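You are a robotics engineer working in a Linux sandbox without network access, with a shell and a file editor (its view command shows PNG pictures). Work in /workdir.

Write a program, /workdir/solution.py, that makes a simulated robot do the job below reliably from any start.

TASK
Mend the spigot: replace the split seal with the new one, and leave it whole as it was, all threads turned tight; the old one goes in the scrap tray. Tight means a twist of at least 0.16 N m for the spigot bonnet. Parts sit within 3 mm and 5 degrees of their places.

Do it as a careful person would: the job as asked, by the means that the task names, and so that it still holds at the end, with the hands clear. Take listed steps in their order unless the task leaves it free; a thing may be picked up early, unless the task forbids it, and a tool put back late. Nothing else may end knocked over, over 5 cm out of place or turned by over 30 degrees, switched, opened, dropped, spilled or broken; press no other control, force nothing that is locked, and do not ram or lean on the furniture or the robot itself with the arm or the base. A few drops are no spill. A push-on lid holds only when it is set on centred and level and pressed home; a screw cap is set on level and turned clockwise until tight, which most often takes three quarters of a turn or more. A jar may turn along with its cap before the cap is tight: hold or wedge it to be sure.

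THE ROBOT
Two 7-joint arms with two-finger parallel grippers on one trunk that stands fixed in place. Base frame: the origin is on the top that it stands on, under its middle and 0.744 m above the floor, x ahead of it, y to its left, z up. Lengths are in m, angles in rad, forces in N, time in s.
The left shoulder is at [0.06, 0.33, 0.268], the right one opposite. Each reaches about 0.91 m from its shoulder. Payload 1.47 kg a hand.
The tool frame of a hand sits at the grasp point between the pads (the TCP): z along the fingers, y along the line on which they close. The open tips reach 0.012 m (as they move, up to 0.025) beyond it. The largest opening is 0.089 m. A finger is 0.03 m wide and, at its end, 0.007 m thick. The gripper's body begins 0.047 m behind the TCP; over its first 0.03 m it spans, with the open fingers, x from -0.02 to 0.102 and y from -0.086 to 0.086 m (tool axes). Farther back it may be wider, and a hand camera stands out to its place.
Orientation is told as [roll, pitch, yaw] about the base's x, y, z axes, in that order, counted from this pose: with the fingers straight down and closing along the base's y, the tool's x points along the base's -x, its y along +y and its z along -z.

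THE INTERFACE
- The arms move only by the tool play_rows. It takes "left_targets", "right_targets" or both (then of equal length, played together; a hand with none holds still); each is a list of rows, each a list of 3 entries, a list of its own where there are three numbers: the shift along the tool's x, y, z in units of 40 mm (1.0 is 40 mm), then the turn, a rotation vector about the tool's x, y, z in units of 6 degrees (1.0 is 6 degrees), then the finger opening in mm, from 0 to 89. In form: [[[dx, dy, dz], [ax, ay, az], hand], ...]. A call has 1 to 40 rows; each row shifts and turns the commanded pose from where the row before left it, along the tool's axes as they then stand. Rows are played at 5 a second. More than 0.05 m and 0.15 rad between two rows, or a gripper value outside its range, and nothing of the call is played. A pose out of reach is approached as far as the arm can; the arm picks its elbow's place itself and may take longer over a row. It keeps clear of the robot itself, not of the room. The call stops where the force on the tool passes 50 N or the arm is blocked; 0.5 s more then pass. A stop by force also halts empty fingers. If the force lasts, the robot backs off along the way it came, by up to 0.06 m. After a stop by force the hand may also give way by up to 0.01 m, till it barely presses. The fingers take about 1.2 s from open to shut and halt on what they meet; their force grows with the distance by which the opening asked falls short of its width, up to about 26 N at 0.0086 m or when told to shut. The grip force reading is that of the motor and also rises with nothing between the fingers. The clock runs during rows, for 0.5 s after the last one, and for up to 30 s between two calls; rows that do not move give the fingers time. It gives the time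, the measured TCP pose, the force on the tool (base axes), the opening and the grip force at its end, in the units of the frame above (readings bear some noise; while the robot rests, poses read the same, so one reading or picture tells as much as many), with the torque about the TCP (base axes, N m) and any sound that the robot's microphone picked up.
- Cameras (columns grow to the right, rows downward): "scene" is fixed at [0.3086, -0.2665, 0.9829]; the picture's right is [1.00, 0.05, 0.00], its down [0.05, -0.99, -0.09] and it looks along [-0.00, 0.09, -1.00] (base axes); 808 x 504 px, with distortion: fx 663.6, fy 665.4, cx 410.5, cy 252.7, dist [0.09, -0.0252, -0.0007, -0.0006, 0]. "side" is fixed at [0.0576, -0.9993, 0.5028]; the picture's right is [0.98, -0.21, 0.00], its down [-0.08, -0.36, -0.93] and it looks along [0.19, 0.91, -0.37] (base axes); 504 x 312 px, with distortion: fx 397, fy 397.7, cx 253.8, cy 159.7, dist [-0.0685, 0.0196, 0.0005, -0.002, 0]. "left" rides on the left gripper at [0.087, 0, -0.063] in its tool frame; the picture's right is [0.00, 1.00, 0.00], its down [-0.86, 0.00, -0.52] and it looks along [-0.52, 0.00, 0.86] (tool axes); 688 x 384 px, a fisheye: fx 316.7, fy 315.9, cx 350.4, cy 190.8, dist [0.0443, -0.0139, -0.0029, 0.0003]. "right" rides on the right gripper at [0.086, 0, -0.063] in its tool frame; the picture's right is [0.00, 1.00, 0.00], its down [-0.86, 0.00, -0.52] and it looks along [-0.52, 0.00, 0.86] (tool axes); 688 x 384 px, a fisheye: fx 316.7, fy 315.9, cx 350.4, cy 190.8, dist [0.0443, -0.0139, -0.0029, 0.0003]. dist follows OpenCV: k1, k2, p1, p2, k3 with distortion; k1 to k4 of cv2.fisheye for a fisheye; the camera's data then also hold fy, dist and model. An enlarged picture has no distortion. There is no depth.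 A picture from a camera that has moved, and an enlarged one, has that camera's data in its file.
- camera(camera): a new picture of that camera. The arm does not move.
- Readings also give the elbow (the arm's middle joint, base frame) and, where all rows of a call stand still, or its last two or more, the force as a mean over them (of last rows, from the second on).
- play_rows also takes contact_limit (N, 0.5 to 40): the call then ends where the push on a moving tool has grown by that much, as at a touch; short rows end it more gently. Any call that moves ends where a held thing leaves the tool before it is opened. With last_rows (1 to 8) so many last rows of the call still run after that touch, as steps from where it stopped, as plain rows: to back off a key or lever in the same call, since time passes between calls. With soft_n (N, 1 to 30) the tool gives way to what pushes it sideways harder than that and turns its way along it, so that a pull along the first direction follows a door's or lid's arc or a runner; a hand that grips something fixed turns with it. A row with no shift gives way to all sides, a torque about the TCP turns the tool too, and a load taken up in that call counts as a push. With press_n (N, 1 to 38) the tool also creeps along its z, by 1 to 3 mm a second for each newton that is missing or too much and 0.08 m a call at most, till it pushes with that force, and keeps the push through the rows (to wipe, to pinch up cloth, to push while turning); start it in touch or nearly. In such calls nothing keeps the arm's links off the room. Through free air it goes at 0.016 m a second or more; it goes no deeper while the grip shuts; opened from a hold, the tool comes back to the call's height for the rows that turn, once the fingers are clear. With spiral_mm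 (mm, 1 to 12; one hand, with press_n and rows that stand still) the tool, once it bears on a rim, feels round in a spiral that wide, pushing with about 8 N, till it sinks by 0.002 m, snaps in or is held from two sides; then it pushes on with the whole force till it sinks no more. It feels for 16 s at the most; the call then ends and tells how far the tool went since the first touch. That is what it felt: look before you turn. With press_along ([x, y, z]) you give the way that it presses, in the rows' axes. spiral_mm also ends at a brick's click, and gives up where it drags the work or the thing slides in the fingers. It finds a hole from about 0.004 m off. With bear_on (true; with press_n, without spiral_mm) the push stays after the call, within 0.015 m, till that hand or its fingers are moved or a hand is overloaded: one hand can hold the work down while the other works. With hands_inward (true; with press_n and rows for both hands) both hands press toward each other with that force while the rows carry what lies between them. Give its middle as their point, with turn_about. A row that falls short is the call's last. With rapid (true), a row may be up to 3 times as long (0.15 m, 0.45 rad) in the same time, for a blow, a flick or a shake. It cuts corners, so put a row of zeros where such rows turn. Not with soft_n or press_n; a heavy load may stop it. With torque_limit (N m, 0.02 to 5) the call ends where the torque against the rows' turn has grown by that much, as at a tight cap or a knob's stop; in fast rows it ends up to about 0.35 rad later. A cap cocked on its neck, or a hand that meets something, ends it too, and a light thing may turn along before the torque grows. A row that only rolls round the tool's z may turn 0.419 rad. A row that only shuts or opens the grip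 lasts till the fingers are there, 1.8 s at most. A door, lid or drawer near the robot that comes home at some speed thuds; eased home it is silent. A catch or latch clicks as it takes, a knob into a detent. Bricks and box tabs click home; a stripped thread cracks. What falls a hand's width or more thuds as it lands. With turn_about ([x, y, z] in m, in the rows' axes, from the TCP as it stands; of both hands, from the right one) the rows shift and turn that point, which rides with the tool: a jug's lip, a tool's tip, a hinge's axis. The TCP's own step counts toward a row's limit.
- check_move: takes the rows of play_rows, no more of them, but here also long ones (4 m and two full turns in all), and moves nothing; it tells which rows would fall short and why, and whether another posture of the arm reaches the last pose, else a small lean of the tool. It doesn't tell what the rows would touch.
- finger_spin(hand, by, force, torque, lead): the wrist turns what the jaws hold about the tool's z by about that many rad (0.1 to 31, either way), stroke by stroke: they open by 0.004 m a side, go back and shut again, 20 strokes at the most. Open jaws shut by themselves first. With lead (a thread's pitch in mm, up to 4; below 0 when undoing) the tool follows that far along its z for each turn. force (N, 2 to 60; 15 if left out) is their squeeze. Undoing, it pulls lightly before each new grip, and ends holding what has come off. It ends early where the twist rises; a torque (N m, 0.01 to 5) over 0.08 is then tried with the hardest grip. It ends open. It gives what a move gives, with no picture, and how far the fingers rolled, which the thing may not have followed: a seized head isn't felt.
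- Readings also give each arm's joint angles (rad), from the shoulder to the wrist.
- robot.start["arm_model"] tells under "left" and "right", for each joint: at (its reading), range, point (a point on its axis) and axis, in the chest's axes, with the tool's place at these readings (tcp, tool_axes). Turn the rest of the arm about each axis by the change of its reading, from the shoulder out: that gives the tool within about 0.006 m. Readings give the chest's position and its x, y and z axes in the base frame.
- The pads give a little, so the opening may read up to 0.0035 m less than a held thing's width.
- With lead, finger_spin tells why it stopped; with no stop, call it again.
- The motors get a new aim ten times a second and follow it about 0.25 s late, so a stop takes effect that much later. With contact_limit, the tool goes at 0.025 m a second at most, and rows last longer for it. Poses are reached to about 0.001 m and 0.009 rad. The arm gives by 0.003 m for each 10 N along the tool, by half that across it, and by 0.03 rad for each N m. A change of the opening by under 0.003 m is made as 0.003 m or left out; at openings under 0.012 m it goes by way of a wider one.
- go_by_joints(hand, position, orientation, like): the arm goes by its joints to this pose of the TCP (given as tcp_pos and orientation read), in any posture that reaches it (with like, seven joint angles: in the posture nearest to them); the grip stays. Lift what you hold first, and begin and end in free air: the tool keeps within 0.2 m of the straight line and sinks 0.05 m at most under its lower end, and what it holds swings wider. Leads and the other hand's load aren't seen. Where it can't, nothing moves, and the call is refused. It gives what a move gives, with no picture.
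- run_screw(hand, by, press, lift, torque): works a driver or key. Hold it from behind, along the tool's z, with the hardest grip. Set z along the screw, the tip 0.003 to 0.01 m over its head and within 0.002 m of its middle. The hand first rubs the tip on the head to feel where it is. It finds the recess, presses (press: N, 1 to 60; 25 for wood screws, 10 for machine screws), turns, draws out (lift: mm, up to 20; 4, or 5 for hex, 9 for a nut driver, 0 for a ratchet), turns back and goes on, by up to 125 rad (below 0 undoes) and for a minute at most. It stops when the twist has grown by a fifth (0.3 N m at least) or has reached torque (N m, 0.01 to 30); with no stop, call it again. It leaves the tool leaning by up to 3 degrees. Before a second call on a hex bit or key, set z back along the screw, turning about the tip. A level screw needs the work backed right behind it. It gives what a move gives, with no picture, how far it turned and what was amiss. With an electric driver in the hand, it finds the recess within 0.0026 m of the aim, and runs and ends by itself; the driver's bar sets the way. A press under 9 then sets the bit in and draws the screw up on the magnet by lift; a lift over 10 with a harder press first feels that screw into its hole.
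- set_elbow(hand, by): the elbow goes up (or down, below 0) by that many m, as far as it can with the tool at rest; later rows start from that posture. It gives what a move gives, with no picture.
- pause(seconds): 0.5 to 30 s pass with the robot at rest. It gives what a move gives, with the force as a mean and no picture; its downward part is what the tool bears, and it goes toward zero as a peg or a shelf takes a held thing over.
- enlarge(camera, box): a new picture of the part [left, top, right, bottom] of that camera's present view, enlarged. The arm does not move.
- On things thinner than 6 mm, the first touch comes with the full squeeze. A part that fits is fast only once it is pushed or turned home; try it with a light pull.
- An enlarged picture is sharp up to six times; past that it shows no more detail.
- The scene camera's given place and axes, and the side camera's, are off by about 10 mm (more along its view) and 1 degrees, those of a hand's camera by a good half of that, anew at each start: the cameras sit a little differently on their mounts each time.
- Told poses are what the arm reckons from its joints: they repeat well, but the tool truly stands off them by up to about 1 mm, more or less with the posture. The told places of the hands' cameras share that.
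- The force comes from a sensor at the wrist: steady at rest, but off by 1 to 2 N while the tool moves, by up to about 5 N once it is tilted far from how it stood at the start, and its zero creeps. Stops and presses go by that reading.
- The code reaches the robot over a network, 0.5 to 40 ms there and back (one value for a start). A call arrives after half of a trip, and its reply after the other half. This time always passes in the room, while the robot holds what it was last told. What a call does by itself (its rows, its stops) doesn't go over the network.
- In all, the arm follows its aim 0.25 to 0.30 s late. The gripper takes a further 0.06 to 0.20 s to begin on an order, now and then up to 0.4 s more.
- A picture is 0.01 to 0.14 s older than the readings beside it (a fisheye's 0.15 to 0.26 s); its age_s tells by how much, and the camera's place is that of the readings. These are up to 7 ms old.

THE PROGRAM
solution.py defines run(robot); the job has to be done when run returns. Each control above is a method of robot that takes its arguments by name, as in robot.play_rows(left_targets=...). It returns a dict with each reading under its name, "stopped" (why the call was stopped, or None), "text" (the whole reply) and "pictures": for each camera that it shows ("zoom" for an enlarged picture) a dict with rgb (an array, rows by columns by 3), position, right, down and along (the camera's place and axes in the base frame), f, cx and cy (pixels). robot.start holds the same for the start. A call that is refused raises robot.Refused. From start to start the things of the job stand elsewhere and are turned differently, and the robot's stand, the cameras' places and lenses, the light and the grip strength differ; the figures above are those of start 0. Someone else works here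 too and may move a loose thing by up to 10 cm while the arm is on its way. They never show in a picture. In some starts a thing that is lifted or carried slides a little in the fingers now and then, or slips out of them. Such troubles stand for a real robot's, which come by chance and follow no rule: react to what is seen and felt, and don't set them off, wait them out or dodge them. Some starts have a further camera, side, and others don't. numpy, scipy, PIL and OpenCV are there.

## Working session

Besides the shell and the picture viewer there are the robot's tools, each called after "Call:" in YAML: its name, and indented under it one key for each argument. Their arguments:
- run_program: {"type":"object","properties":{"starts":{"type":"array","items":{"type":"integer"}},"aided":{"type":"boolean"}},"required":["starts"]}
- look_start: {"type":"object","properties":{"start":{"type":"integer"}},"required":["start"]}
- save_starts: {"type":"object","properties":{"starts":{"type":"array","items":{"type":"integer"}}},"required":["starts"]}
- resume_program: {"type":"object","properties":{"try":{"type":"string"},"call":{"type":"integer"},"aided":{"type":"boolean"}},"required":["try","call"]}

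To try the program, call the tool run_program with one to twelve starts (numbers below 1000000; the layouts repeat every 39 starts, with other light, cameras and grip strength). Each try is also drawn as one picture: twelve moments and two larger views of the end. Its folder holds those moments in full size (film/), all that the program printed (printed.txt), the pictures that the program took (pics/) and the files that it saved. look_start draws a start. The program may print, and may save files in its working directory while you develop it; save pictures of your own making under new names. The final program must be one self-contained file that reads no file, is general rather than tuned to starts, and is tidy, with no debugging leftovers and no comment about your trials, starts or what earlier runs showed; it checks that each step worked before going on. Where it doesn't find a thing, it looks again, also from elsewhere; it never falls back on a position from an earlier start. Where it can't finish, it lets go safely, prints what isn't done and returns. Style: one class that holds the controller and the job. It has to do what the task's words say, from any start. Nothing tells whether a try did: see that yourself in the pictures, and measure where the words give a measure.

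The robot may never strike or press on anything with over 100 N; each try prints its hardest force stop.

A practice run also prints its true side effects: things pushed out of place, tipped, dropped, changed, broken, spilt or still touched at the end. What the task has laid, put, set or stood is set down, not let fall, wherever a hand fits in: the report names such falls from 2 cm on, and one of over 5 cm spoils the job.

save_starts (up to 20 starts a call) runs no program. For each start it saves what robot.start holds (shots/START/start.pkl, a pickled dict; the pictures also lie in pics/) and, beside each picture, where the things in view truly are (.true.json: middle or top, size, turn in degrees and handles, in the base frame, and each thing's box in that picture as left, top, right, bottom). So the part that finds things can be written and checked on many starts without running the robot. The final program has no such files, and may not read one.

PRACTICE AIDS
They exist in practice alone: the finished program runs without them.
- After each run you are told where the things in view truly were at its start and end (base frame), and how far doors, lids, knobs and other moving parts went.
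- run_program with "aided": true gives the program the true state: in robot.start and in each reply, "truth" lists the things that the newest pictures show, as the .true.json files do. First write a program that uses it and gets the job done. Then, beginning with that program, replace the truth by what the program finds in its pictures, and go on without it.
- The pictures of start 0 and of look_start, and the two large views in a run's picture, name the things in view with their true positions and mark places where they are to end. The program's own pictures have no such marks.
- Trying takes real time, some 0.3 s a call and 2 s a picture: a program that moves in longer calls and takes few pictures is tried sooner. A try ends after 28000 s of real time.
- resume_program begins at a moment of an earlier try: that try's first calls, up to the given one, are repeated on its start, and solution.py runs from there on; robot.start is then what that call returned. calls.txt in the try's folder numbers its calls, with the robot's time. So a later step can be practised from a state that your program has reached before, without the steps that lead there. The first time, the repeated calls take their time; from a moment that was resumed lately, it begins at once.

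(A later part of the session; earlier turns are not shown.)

```bash
cd /workdir && cat dev/layouts.py && python dev/layouts.py | head -80; cat shots/0/pics/000_scene.true.json | head -c 5000
```

```text
import json,glob,pickle
L={}
for s in range(39):
    th={}
    for f in glob.glob(f'/workdir/shots/{s}/pics/*.true.json'):
        for t in json.load(open(f))['things']:
            n=t['name']
            if n=='leaflet': th.setdefault('leaflets',{})[tuple(t['centre'])]=t
            else: th[n]=t
    L[s]=th
if __name__=='__main__':
    print('LAY=',{s:[t['spigot bonnet']['centre'][:2],t['new seal']['centre'][:2],t['scrap tray'].get('centre',t['scrap tray'].get('top'))[:2]] for s,t in L.items()})
LAY= {0: [[0.26, -0.196], [0.325, -0.323], [0.201, -0.321]], 1: [[0.456, -0.573], [0.574, -0.661], [0.334, -0.513]], 2: [[0.244, -0.174], [0.161, -0.214], [0.186, -0.033]], 3: [[0.216, -0.295], [0.18, -0.458], [0.181, -0.127]], 4: [[0.222, -0.247], [0.27, -0.339], [0.16, -0.128]], 5: [[0.206, -0.263], [0.177, -0.435], [0.304, -0.104]], 6: [[0.201, -0.242], [0.333, -0.341], [0.129, -0.114]], 7: [[0.246, -0.176], [0.174, -0.233], [0.271, 0.014]], 8: [[0.162, -0.242], [0.085, -0.216], [0.117, -0.069]], 9: [[0.192, -0.144], [0.233, -0.286], [0.257, 0.045]], 10: [[0.198, -0.212], [0.233, -0.119], [0.07, -0.124]], 11: [[0.244, -0.142], [0.221, -0.031], [0.305, -0.259]], 12: [[0.235, -0.241], [0.249, -0.344], [0.224, -0.078]], 13: [[0.263, -0.124], [0.287, -0.223], [0.226, 0.002]], 14: [[0.257, -0.168], [0.207, -0.233], [0.188, -0.001]], 15: [[0.18, -0.177], [0.195, -0.352], [0.127, -0.004]], 16: [[0.169, -0.242], [0.098, -0.217], [0.243, -0.088]], 17: [[0.513, 0.854], [0.61, 0.804], [0.448, 0.992]], 18: [[0.191, -0.166], [0.171, -0.269], [0.23, 0.02]], 19: [[0.228, -0.18], [0.335,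 -0.231], [0.305, -0.003]], 20: [[0.246, -0.185], [0.234, -0.289], [0.21, -0.01]], 21: [[0.18, -0.14], [0.089, -0.121], [0.214, 0.03]], 22: [[0.26, -0.17], [0.203, -0.098], [0.177, -0.01]], 23: [[0.212, -0.157], [0.22, -0.273], [0.272, -0.024]], 24: [[0.243, -0.145], [0.261, -0.307], [0.149, -0.202]], 25: [[0.208, -0.178], [0.173, -0.278], [0.133, -0.052]], 26: [[0.237, -0.173], [0.292, -0.325], [0.112, -0.106]], 27: [[0.231, -0.166], [0.201, -0.278], [0.157, -0.043]], 28: [[0.206, -0.243], [0.124, -0.19], [0.185, -0.092]], 29: [[0.168, -0.202], [0.119, -0.159], [0.195, -0.049]], 30: [[0.29, -0.38], [0.197, -0.461], [0.337, -0.219]], 31: [[0.23, -0.175], [0.315, -0.287], [0.18, -0.054]], 32: [[0.441, -0.46], [0.558, -0.582], [0.395, -0.304]], 33: [[0.482, -0.434], [0.545, -0.573], [0.376, -0.281]], 34: [[0.216, -0.221], [0.259, -0.342], [0.148, -0.12]], 35: [[0.267, -0.224], [0.241, -0.322], [0.149, -0.117]], 36: [[0.241, -0.147], [0.19, -0.291], [0.146, 0.009]], 37: [[0.174, -0.231], [0.28, -0.309], [0.053, -0.186]], 38: [[0.184, -0.22], [0.35, -0.234], [0.315, -0.063]]}
{"time_s": 0.0, "things": [{"name": "new seal", "centre": [0.325, -0.323, 0.018], "size": [0.022, 0.022, 0.043], "yaw": 71.0, "tilt": 0, "foot_top_z": [-0.004, 0.039], "box": [422, 340, 438, 357]}, {"name": "spigot bonnet", "centre": [0.26, -0.196, 0.1], "size": [0.04, 0.04, 0.062], "yaw": -81.0, "tilt": 0, "foot_top_z": [0.069, 0.131], "box": [372, 234, 403, 266]}, {"name": "scrap tray", "top": [0.201, -0.321, 0.0], "size": [0.08, 0.1], "yaw": -156.0}, {"name": "leaflet", "centre": [0.498, -0.128, 0.129], "size": [0.42, 0.193, 0.265], "yaw": -63.0, "tilt": 0, "foot_top_z": [-0.004, 0.262], "box": [441, -7, 752, 385]}, {"name": "portion ring", "centre": [0.38, 0.118, 0.003], "size": [0.03, 0.03, 0.014],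 "yaw": -81.0, "tilt": 0, "foot_top_z": [-0.004, 0.01], "box": [479, 35, 499, 59]}]}
```

```bash
cd /workdir && cat tmp/mont.py; python - <<'E'
import pickle,numpy as np,cv2
for s in (22,32,11):
    D=pickle.load(open(f'runs/013_start{s}/data.pkl','rb'))
    ims=[cv2.resize(d['pic']['rgb'],(460,460),interpolation=cv2.INTER_AREA) for d in D if d['box']]
    rows=[np.hstack(ims[i:i+4]) for i in range(0,12,4)]
    cv2.imwrite(f'tmp/d{s}.png',np.vstack(rows)[...,::-1])
    ims=[d['pic']['rgb'] for d in D if not d['box']]
    rows=[np.hstack(ims[i:i+3]) for i in range(0,12,3)]
    cv2.imwrite(f'tmp/f{s}.png',np.vstack(rows)[...,::-1])
    print(s,len(D),D[1]['pic']['rgb'].shape,{k:v for k,v in D[1]['pic'].items() if k!='rgb'})
E
```

```text
import sys, cv2, numpy as np
# usage: mont.py out cols w h files...
out,cols,w,h=sys.argv[1],int(sys.argv[2]),int(sys.argv[3]),int(sys.argv[4])
ims=[]
for f in sys.argv[5:]:
    im=cv2.imread(f); s=min(w/im.shape[1],h/im.shape[0])
    im=cv2.resize(im,None,fx=s,fy=s,interpolation=cv2.INTER_AREA if s<1 else cv2.INTER_CUBIC)
    c=np.zeros((h,w,3),np.uint8); c[:min(h,im.shape[0]),:min(w,im.shape[1])]=im[:h,:w]
    p=f.split('/'); lab=(p[1] if len(p)>2 else '')+' '+p[-1][:-4]
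    cv2.putText(c,lab,(3,12),0,0.4,(0,0,255),1); ims.append(c)
while len(ims)%cols: ims.append(ims[0]*0)
cv2.imwrite(out,np.vstack([np.hstack(ims[i:i+cols]) for i in range(0,len(ims),cols)]))
22 24 (688, 688, 3) {'position': array([ 0.1788, -0.1408,  0.421 ]), 'right': array([ 0.3175,  0.9482, -0.0034]), 'down': array([ 0.8114, -0.2698,  0.5185]), 'along': array([ 0.4908, -0.1674, -0.8551]), 'f': 478.1, 'cx': 344.8, 'cy': 321.8, 'age_s': 0.162}
32 24 (688, 688, 3) {'position': array([ 0.3664, -0.5029,  0.4236]), 'right': array([-0.5212,  0.8534, -0.0019]), 'down': array([0.7307, 0.4473, 0.5158]), 'along': array([ 0.441 ,  0.2674, -0.8567]), 'f': 478.1, 'cx': 344.8, 'cy': 321.8, 'age_s': 0.184}
11 24 (688, 688, 3) {'position': array([ 0.1632, -0.1133,  0.4215]), 'right': array([0.3187, 0.9479, 0.001 ]), 'down': array([ 0.8115, -0.2734,  0.5165]), 'along': array([ 0.4898, -0.1639, -0.8563]), 'f': 478.1, 'cx': 344.8, 'cy': 321.8, 'age_s': 0.212}
```

View /workdir/tmp/d22.png

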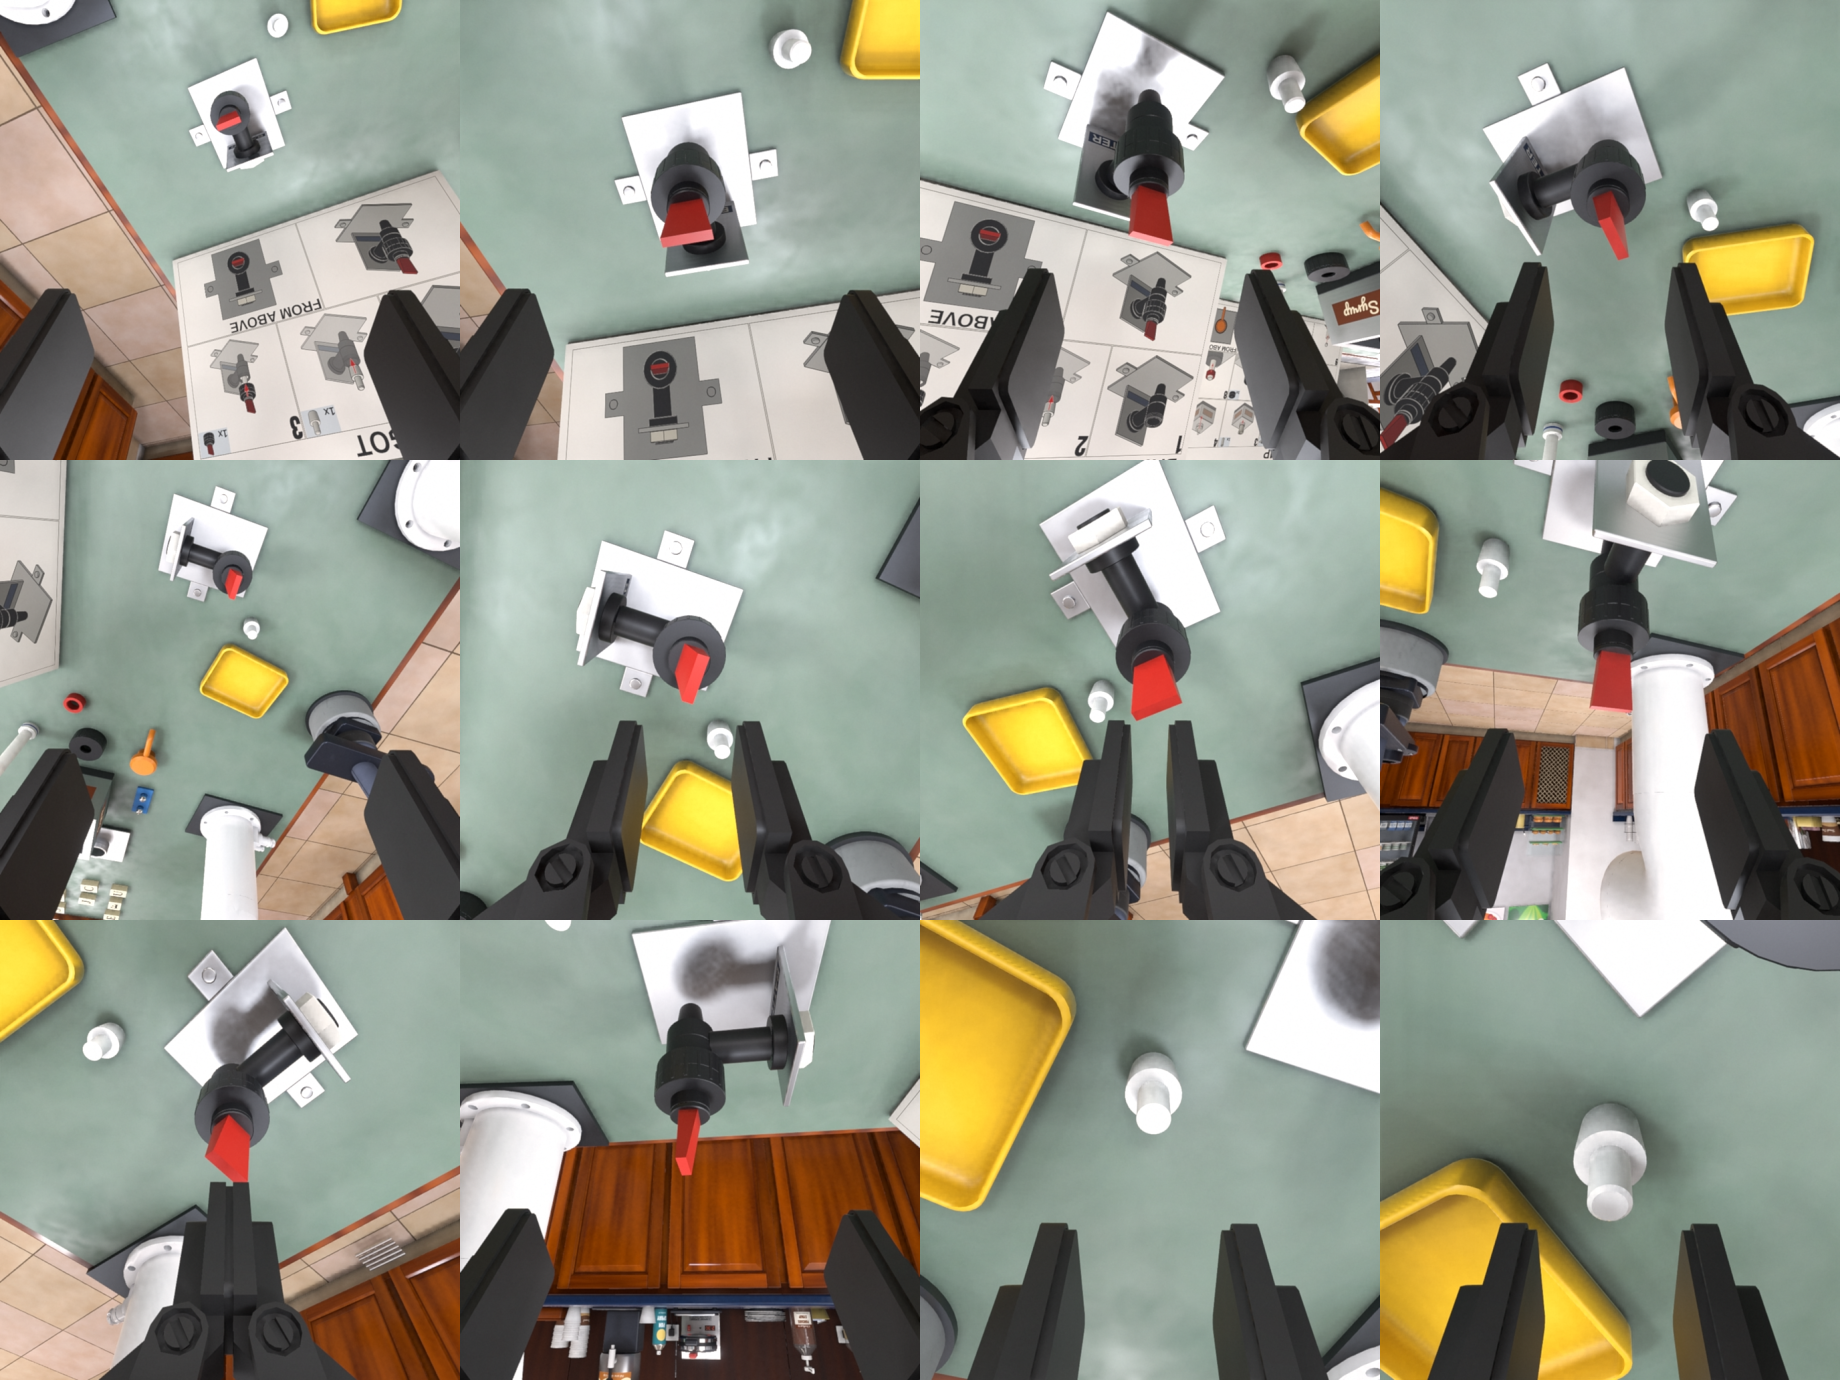

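View /workdir/tmp/f22.png

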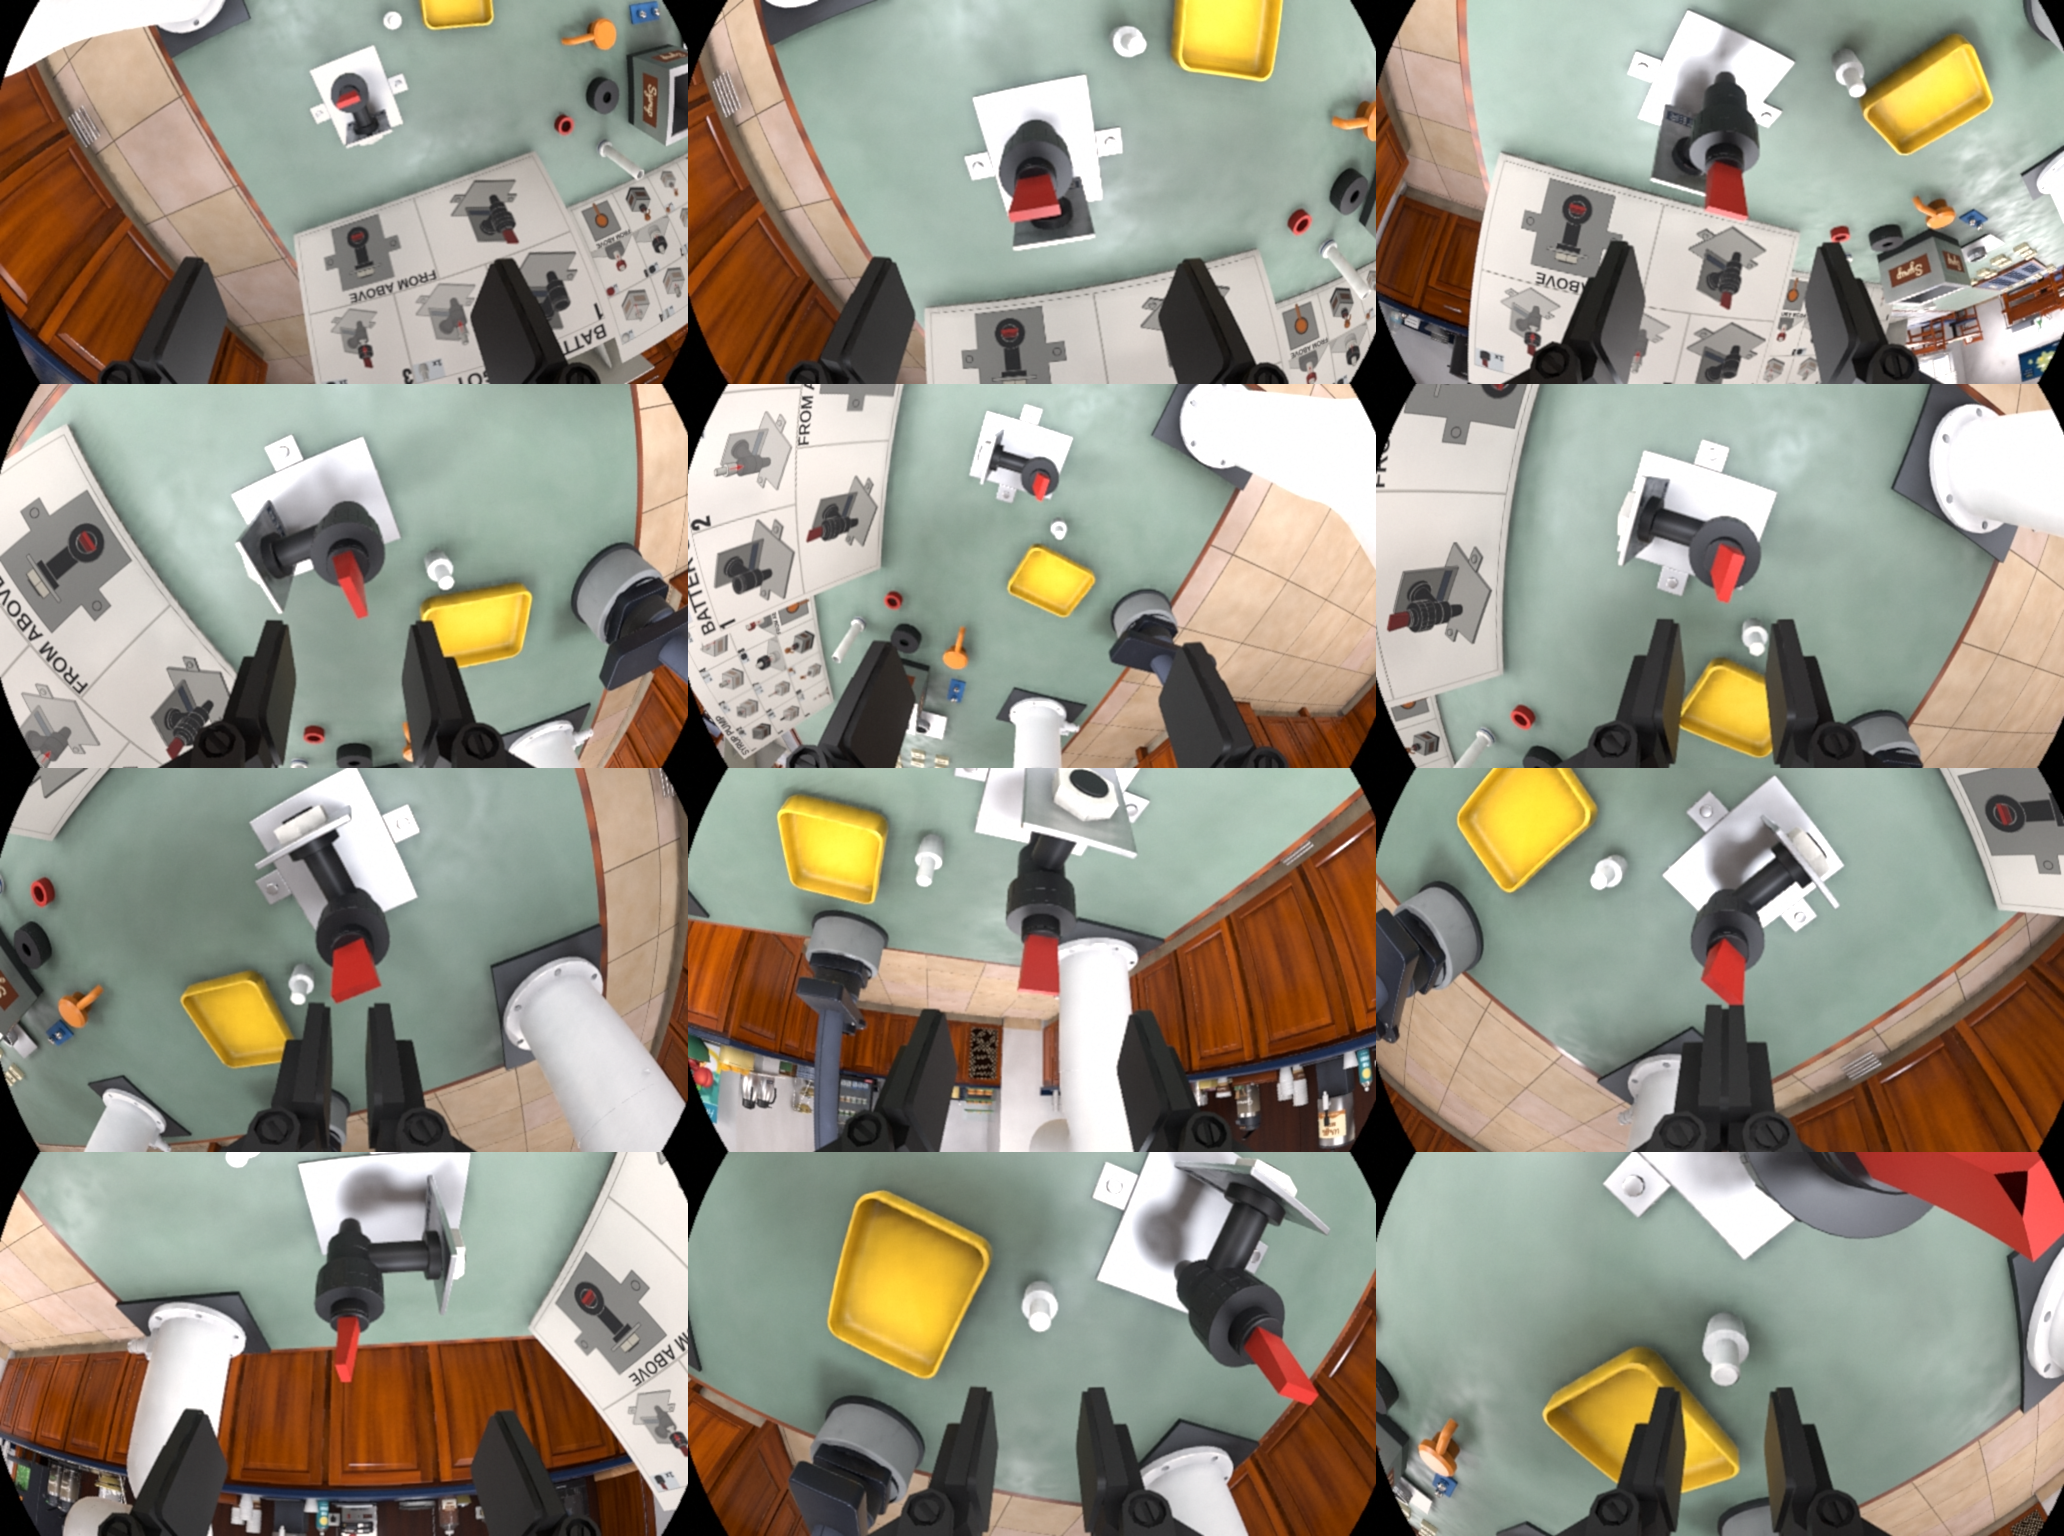

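```bash
cd /workdir && python - <<'E'
import pickle,numpy as np,cv2
D=pickle.load(open(f'runs/013_start22/data.pkl','rb'))
Z=[d for d in D if d['box']]
def g(im): return (255*(im/255.)**0.55).astype(np.uint8)
a=cv2.resize(g(Z[9]['pic']['rgb'][0:400,220:620]),None,fx=2.3,fy=2.3,interpolation=cv2.INTER_CUBIC)
b=cv2.resize(g(Z[2]['pic']['rgb'][0:400,130:530]),None,fx=2.3,fy=2.3,interpolation=cv2.INTER_CUBIC)
cv2.imwrite('tmp/a.png',np.hstack([a,b])[...,::-1])
for s in (22,32,11):
    D=pickle.load(open(f'runs/013_start{s}/data.pkl','rb'))
    print({k:v for k,v in D[-1]['truth'].items() if 'seal' in k or 'spigot' in k or 'tray' in k})
    print([d['gap'] for d in D[::2]])
E
```

```text
{'new seal': {'name': 'new seal', 'centre': [0.203, -0.098, 0.016], 'size': [0.022, 0.022, 0.043], 'yaw': 17.0, 'tilt': 0, 'foot_top_z': [-0.005, 0.038]}, 'spigot bonnet': {'name': 'spigot bonnet', 'centre': [0.26, -0.17, 0.098], 'size': [0.04, 0.04, 0.062], 'yaw': -86.0, 'tilt': 0, 'foot_top_z': [0.067, 0.129]}, 'scrap tray': {'name': 'scrap tray', 'centre': [0.177, -0.01, 0.006], 'size': [0.09, 0.11, 0.022], 'yaw': -97.0, 'tilt': 0, 'foot_top_z': [-0.005, 0.017]}}
[0.0889, 0.0889, 0.0601, 0.0402, 0.0889, 0.03, 0.0121, 0.0601, 0.0, 0.0889, 0.0296, 0.0296]
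{'new seal': {'name': 'new seal', 'centre': [0.558, -0.582, 0.019], 'size': [0.022, 0.022, 0.043], 'yaw': -75.0, 'tilt': 0, 'foot_top_z': [-0.003, 0.04]}, 'spigot bonnet': {'name': 'spigot bonnet', 'centre': [0.441, -0.46, 0.101], 'size': [0.04, 0.04, 0.062], 'yaw': -52.0, 'tilt': 0, 'foot_top_z': [0.07, 0.132]}, 'scrap tray': {'name': 'scrap tray', 'centre': [0.395, -0.304, 0.008], 'size': [0.09, 0.11, 0.022], 'yaw': -55.0, 'tilt': 0, 'foot_top_z': [-0.003, 0.019]}}
[0.0888, 0.0888, 0.06, 0.0401, 0.0888, 0.0295, 0.0115, 0.0595, 0.0, 0.0883, 0.0305, 0.0305]
{'new seal': {'name': 'new seal', 'centre': [0.221, -0.031, 0.017], 'size': [0.022, 0.022, 0.043], 'yaw': 26.0, 'tilt': 0, 'foot_top_z': [-0.004, 0.039]}, 'spigot bonnet': {'name': 'spigot bonnet', 'centre': [0.244, -0.142, 0.099], 'size': [0.04, 0.04, 0.062], 'yaw': -79.0, 'tilt': 0, 'foot_top_z': [0.068, 0.13]}, 'scrap tray': {'name': 'scrap tray', 'centre': [0.305, -0.259, 0.007], 'size': [0.09, 0.11, 0.022], 'yaw': -165.0, 'tilt': 0, 'foot_top_z': [-0.004, 0.018]}}
[0.0888, 0.0888, 0.0601, 0.0399, 0.0888, 0.0297, 0.0116, 0.0601, 0.0, 0.0884, 0.03, 0.03]
```

View /workdir/tmp/a.png

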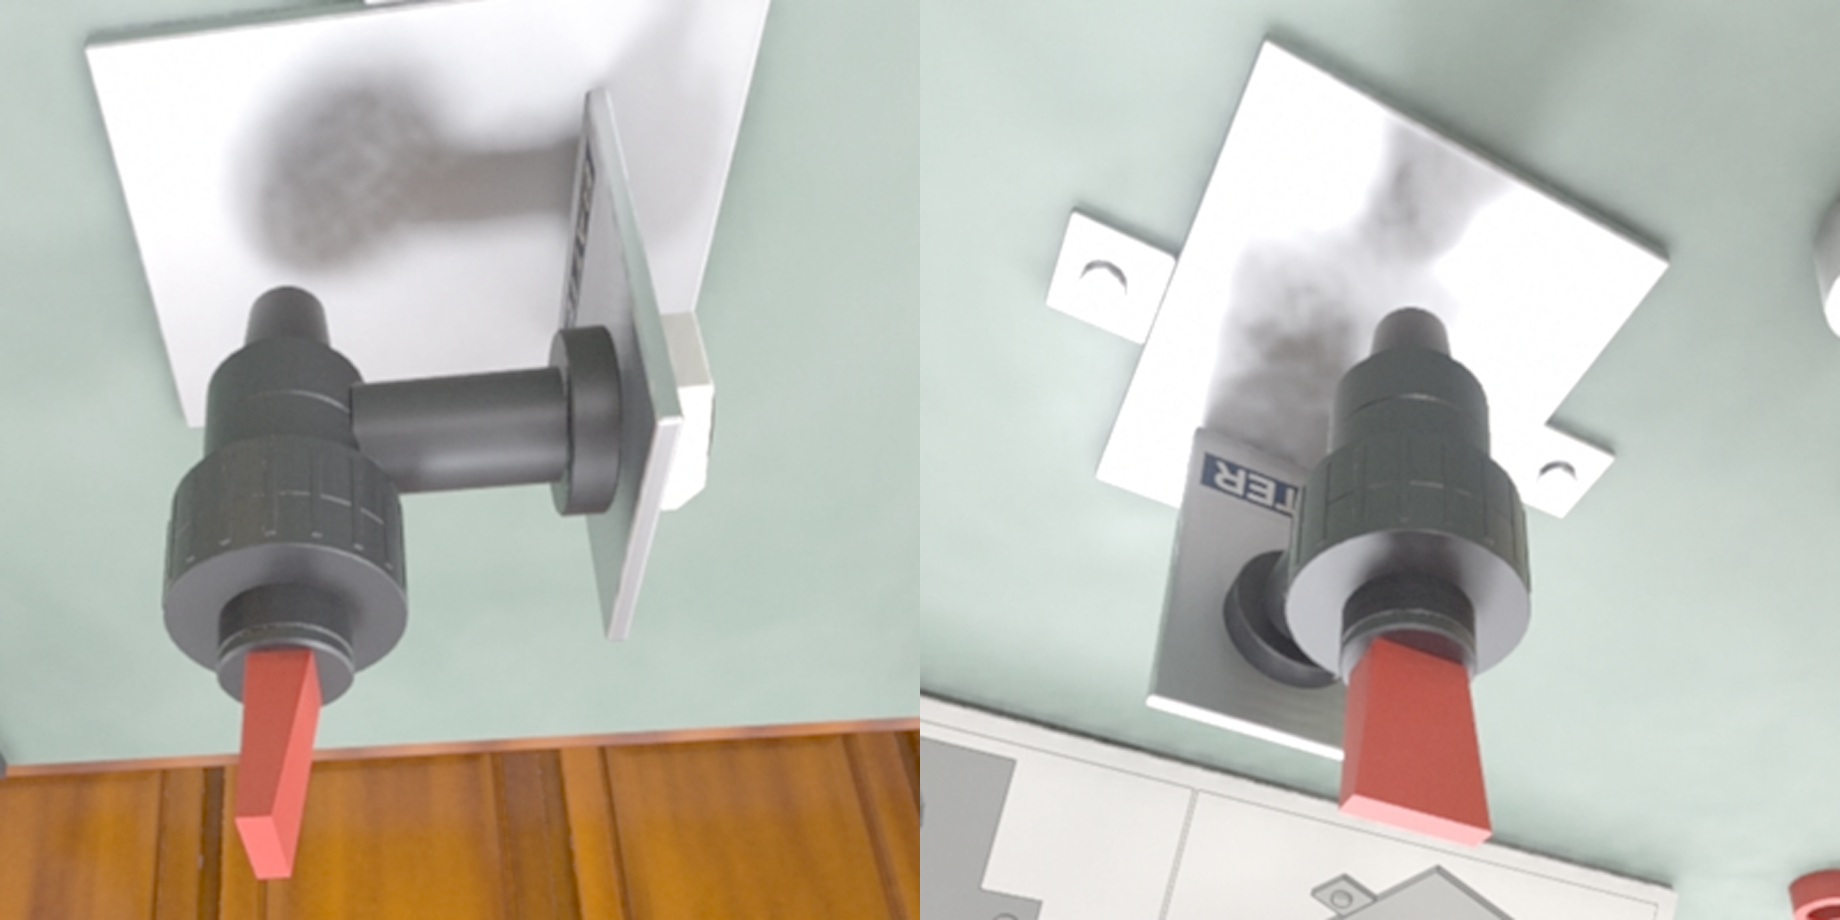

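View /workdir/tmp/d32.png

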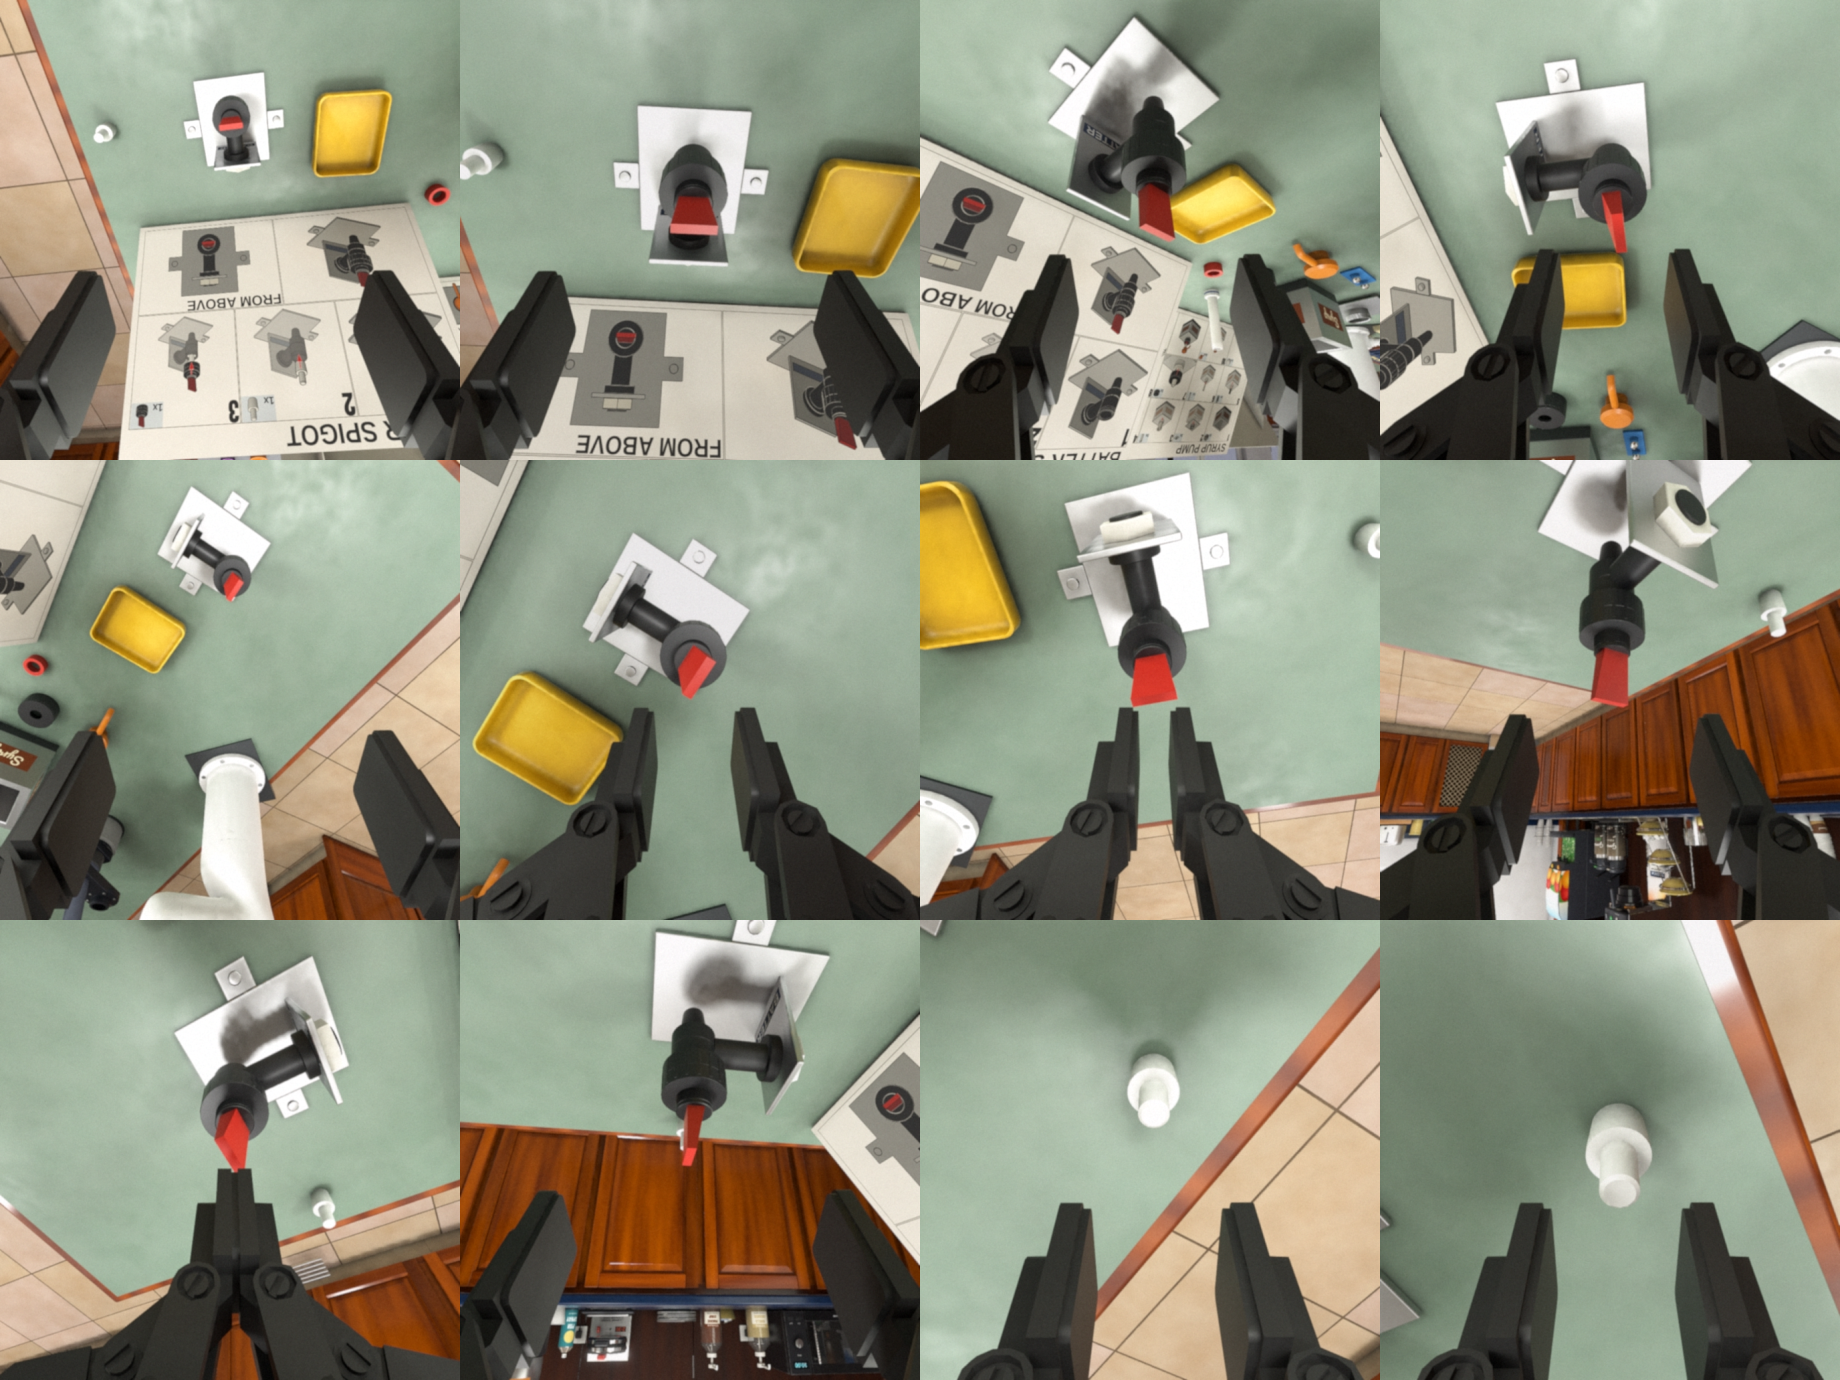

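```bash
cd /workdir && cat > dev/vis.py <<'E'
import numpy as np, cv2, pickle
from types import SimpleNamespace as NS
from scipy.spatial import ConvexHull
from scipy.spatial.transform import Rotation as Rot
def rotv(v): return Rot.from_rotvec(v).as_matrix()
def box(x0,x1,y0,y1,z0,z1): return np.array([[x,y,z] for x in(x0,x1) for y in(y0,y1) for z in(z0,z1)],float)
def lathe(*prof,n=36):
    a=np.arange(n)*2*np.pi/n
    return np.vstack([np.c_[r*np.cos(a),r*np.sin(a),np.full(n,z)] for r,z in prof])
def lathex(zc,*prof,n=36):
    p=lathe(*prof,n=n); return np.c_[p[:,2],p[:,0],p[:,1]+zc]
def topo(V,step=3.):
    H=ConvexHull(V); E=H.equations; out=[]
    for i,(tri,nb) in enumerate(zip(H.simplices,H.neighbors)):
        for k,j in enumerate(nb):
            if j>i and E[i,:3]@E[j,:3]<0.9995:
                a,b=tri[(k+1)%3],tri[(k+2)%3]; n=max(1,int(round(np.linalg.norm(V[a]-V[b])/step)))
                out+=[(a,b,(m+.5)/n,i,j) for m in range(n)]
    o=np.array(out); a,b,i,j=(o[:,k].astype(int) for k in(0,1,3,4))
    return NS(a=a,b=b,t=o[:,2:3],n1=E[i,:3],n2=E[j,:3],planes=np.unique(E.round(5),axis=0))
def samples(V,T): 
    d=V[T.b]-V[T.a]; return V[T.a]+T.t*d, d/np.linalg.norm(d,axis=1,keepdims=True)
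def mkview(pic,**kw):
    return NS(rgb=pic['rgb'],pos=np.array(pic['position']),axes=np.c_[pic['right'],pic['down'],pic['along']],f=np.array([pic['f'],pic.get('fy',pic['f'])]),c=np.array([pic['cx'],pic['cy']]),model=pic.get('model'),dist=pic.get('dist'),**kw)
def campose(v,m): return v.pos+v.axes@m[:3], v.axes@rotv(m[3:])
def proj(v,L):
    x,y,z=L[...,0],L[...,1],L[...,2]
    if v.model=='fisheye':
        r=np.hypot(x,y)+1e-12; t=np.arctan2(r,z); s=t*np.polyval([*v.dist[::-1],1],t*t)/r
    else:
        s=1/np.maximum(z,1e-3)
        if v.model: q=(x*x+y*y)*s*s; s=s*(1+v.dist[0]*q+v.dist[1]*q*q)
    return np.stack([x*s,y*s],-1)*v.f+v.c
def hidden(P,C,planes,eps=0.4):
    # segment P->C against convex solid (mm)
    d0=P@planes[:,:3].T+planes[:,3]+eps*0; d1=C@planes[:,:3].T+planes[:,3]
    den=d0-d1
    with np.errstate(divide='ignore',invalid='ignore'): t=d0/den
    tin=np.where(den>0,t,-9).max(1); tout=np.where(den<0,t,9).min(1)
    return (np.minimum(tout,1)-np.maximum(tin,0))*np.linalg.norm(P-C,axis=1)>eps
def visible(P,T,C):
    f1=((C-P)*T.n1).sum(1)>0; f2=((C-P)*T.n2).sum(1)>0
    return (f1!=f2), (f1&f2&((T.n1*T.n2).sum(1)<0.8))
def search(img,uv,nrm,R):
    s=np.arange(-R-1,R+1.01,0.5)
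    xy=(uv[:,None]+s[None,:,None]*nrm[:,None]).astype(np.float32)
    pr=cv2.remap(img,xy[...,0],xy[...,1],cv2.INTER_LINEAR,borderMode=cv2.BORDER_REPLICATE)
    g=np.linalg.norm(pr[:,2:]-pr[:,:-2],axis=2); s=s[1:-1]
    peak=(g[:,1:-1]>=g[:,2:])&(g[:,1:-1]>=g[:,:-2])
    k=(g[:,1:-1]*peak*np.exp(-0.5*(s[1:-1]/R)**2*2)).argmax(1)+1; i=np.arange(len(k))
    a,b,c=g[i,k-1],g[i,k],g[i,k+1]
    return s[k]+0.25*np.clip((a-c)/np.minimum(a-2*b+c,-1e-6),-1,1), b*peak[i,k-1]
E
cat > dev/geom.py <<'E'
import sys; sys.path.insert(0,'dev')
from vis import *
G=dict(px0=-30,px1=70,py=42,pz=4,ex0=8,ex1=32,ey=62,ez=3,bx0=52,bx1=55,by=30,bz=95,fr=18,fx0=44,pr=11,pzc=65,
 br=15,bz0=50,nr0=6,nr1=8,nz0=34,rr=20,rz0=73,rz1=97,sr=10,sz1=107,lx0=5,lx1=2.5,ly0=7,ly1=9,lz=135,lo0=0,lo1=0,
 qr0=9,qz0=4,qr=11,qz1=22,tr=6,tz=43)
import os,json
if os.path.exists('dev/G.json'): G.update(json.load(open('dev/G.json')))
def spigot(g):
    g=NS(**g)
    lever=np.array([[g.lo0+sx*g.lx0,sy*g.ly0,g.sz1] for sx in(-1,1) for sy in(-1,1)]+[[g.lo1+sx*g.lx1,sy*g.ly1,g.lz] for sx in(-1,1) for sy in(-1,1)])
    return [box(g.px0,g.px1,-g.py,g.py,0,g.pz),box(g.ex0,g.ex1,-g.ey,g.ey,0,g.ez),box(g.bx0,g.bx1,-g.by,g.by,g.pz,g.bz),
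      lathex(g.pzc,(g.fr,g.fx0),(g.fr,g.bx0)),lathex(g.pzc,(g.pr,0),(g.pr,g.fx0+2)),lathe((g.br,g.bz0),(g.br,84)),lathe((g.nr0,g.nz0),(g.nr1,g.bz0+2)),
      lathe((g.rr,g.rz0),(g.rr,g.rz1)),lathe((g.sr,g.rz1),(g.sr,g.sz1)),lever,lathex(g.pzc,(17,g.bx1),(17,g.bx1+9))]
def seal(g):
    g=NS(**g)
    return [lathe((g.qr0,0),(g.qr,g.qz0),(g.qr,g.qz1)),lathe((g.tr,g.qz1),(g.tr,g.tz))]
S=[]
for s in (22,32,11):
    D=pickle.load(open(f'runs/013_start{s}/data.pkl','rb')); t=D[-1]['truth']
    vs=[mkview(d['pic'],tag=d['tag'],p=d['p'],R=d['R'],gap=d['gap']) for d in D if d['box']]
    for v in vs: v.img=cv2.GaussianBlur(v.rgb.astype(np.float32),(0,0),0.7)
    Z=t['new seal']['foot_top_z'][0]
    S.append(NS(s=s,vs=vs,x=np.r_[np.zeros(6),t['spigot bonnet']['centre'][:2],Z,np.radians(t['spigot bonnet']['yaw']+90),t['new seal']['centre'][:2]]))
    S[-1].true=S[-1].x.copy()
if os.path.exists('dev/X.pkl'):
    for st,x in zip(S,pickle.load(open('dev/X.pkl','rb'))): st.x=x
def poses(x): return [(x[6:9],rotv([0,0,x[9]])),(np.r_[x[10:12],x[8]],np.eye(3))]
def allsamples(G,TT):
    return [[samples(V,T) for V,T in zip(m(G),Ts)] for m,Ts in zip((spigot,seal),TT)]
def step(R,free,draw=False):
    TT=[[topo(V,2.) for V in m(G)] for m in(spigot,seal)]
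    SM=allsamples(G,TT); obs=[]
    for si,st in enumerate(S):
        ims=[]
        for v in st.vs:
            c,A=campose(v,st.x[:6]); im=cv2.resize(v.rgb,None,fx=2,fy=2,interpolation=cv2.INTER_CUBIC) if draw else None
            for oi,(o,Ro) in enumerate(poses(st.x)):
                C=(c-o)@Ro*1000; idx=[];off=0
                for k,((P,Tn),T) in enumerate(zip(SM[oi],TT[oi])):
                    sil,cr=visible(P,T,C); ok=sil|cr
                    if oi==0 and k in(0,1): ok&=P[:,2]>2
                    if oi==0 and k==10: ok[:]=False
                    for k2,T2 in enumerate(TT[oi]):
                        if k2!=k: ok&=~hidden(P,C,T2.planes)
                    idx.append(np.flatnonzero(ok)+off); off+=len(P)
                idx=np.concatenate(idx); P=np.vstack([a for a,b in SM[oi]])[idx]; Tn=np.vstack([b for a,b in SM[oi]])[idx]
                f=lambda P:proj(v,(P@Ro.T/1000+o-c)@A)
                uv=f(P); d=f(P+0.1*Tn)-uv; d/=np.linalg.norm(d,axis=1,keepdims=True); n=np.c_[-d[:,1],d[:,0]]
                ok=(uv>4).all(1)&(uv[:,0]<684)&(uv[:,1]<(390 if v.tag=='spigot' else 460))
                if ok.sum()<3: continue
                idx,uv,n=idx[ok],uv[ok],n[ok]
                e,g=search(v.img,uv+PC,n,R); ok=g>6
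                obs.append((si,v,oi,idx[ok],(uv+n*e[:,None])[ok],n[ok],np.minimum(g[ok]/25,1)))
                if draw:
                    for u in uv+PC: cv2.circle(im,tuple(np.round((u*2+.5)*8).astype(int)),8,(0,255,0) if oi==0 else (255,0,0),-1,cv2.LINE_AA,3)
            if draw: ims.append(im[0:900,330:1050])
        if draw: cv2.imwrite(f'tmp/g{st.s}.png',np.vstack([np.hstack(ims[i:i+4]) for i in(0,4,8)])[...,::-1])
    def res(Gd,xs):
        PP=[np.vstack([a for a,b in sm]) for sm in allsamples(Gd,TT)]; out=[]
        for si,v,oi,idx,tg,n,w in obs:
            c,A=campose(v,xs[si][:6]); o,Ro=poses(xs[si])[oi]
            out.append(((proj(v,(PP[oi][idx]@Ro.T/1000+o-c)@A)-tg)*n).sum(1))
        return np.concatenate(out)
    xs=[st.x for st in S]; r=res(G,xs); J=[]
    for k in free: J.append((res({**G,k:G[k]+.01},xs)-r)/.01)
    which=np.concatenate([np.full(len(o[3]),o[0]) for o in obs])
    cols=[(res(G,[x+np.eye(12)[j]*1e-5 for x in xs])-r)/1e-2 for j in range(12)]
    for si in range(3): J+=[c*(which==si) for c in cols]
    J=np.array(J).T; w0=np.concatenate([o[6] for o in obs]); d=np.zeros(J.shape[1])
    for it in range(8):
        e=r+J@d; w=w0/(1+(e/max(0.7,R/5))**2)**2 if it else w0
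        d=-np.linalg.solve(J.T@(J*w[:,None])+np.eye(len(d))*3,J.T@(w*r))
    for k,dd in zip(free,d): G[k]+=dd
    for si,st in enumerate(S): st.x=st.x+d[len(free)+12*si:][:12]*1e-3
    print(R,len(r),'med',np.median(abs(r)).round(2),np.median(abs(r+J@d)).round(2))
PC=float(os.environ.get('PC',0))
if __name__=='__main__':
    free=[k for k in G if k not in('ez',)]
    for R in eval(sys.argv[1]): step(abs(R),free if R>0 else [])
    step(2,[],True)
    print({k:round(float(v),1) for k,v in G.items()})
    for st in S: print(st.s,((st.x-st.true)*1000).round(1))
    json.dump(G,open('dev/G.json','w')); pickle.dump([st.x for st in S],open('dev/X.pkl','wb'))
E
rm -f dev/G.json dev/X.pkl; time python dev/geom.py "[-25,-25,-20,-15,-12,12,12,10,8,8,6,5,4,3,3]"
```

```text
25 24149 med 7.42 4.98
25 24238 med 4.68 4.49
20 23971 med 4.06 4.04
15 23461 med 3.49 3.51
12 22776 med 3.04 3.02
12 22722 med 3.0 0.68
12 23625 med 0.61 0.48
10 23713 med 0.46 0.44
8 23595 med 0.42 0.42
8 23557 med 0.42 0.42
6 23285 med 0.4 0.4
5 23153 med 0.39 0.38
4 22973 med 0.38 0.37
3 22744 med 0.37 0.36
3 22783 med 0.36 0.36
2 22367 med 0.35 0.35
{'px0': -29.6, 'px1': 69.5, 'py': 44.4, 'pz': 4.1, 'ex0': 18.3, 'ex1': 33.0, 'ey': 66.4, 'ez': 3.0, 'bx0': 56.2, 'bx1': 56.3, 'by': 27.7, 'bz': 83.9, 'fr': 15.6, 'fx0': 48.1, 'pr': 9.8, 'pzc': 56.3, 'br': 14.8, 'bz0': 44.6, 'nr0': 7.3, 'nr1': 10.0, 'nz0': 22.3, 'rr': 20.0, 'rz0': 73.1, 'rz1': 94.6, 'sr': 10.9, 'sz1': 105.3, 'lx0': 5.0, 'lx1': 2.6, 'ly0': 8.0, 'ly1': 11.0, 'lz': 134.7, 'lo0': 0.1, 'lo1': -2.9, 'qr0': 8.8, 'qz0': 9.1, 'qr': 10.8, 'qz1': 22.4, 'tr': 6.1, 'tz': 42.2}
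22 [-1.7  1.5  9.2  0.2  3.9 -7.7 -0.2 -0.9 -0.5  0.7 -0.5 -1. ]
32 [-2.7  5.5 -6.7  6.4  2.1  2.  -0.4  0.2 -0.3  6.9 -0.1 -0.4]
11 [-2.7 -2.7  1.2  4.9 -0.5 -5.3 -0.5  0.7 -0.5  7.2  0.3 -0. ]
real	0m17.024s
user	0m18.663s
sys	0m0.541s
```

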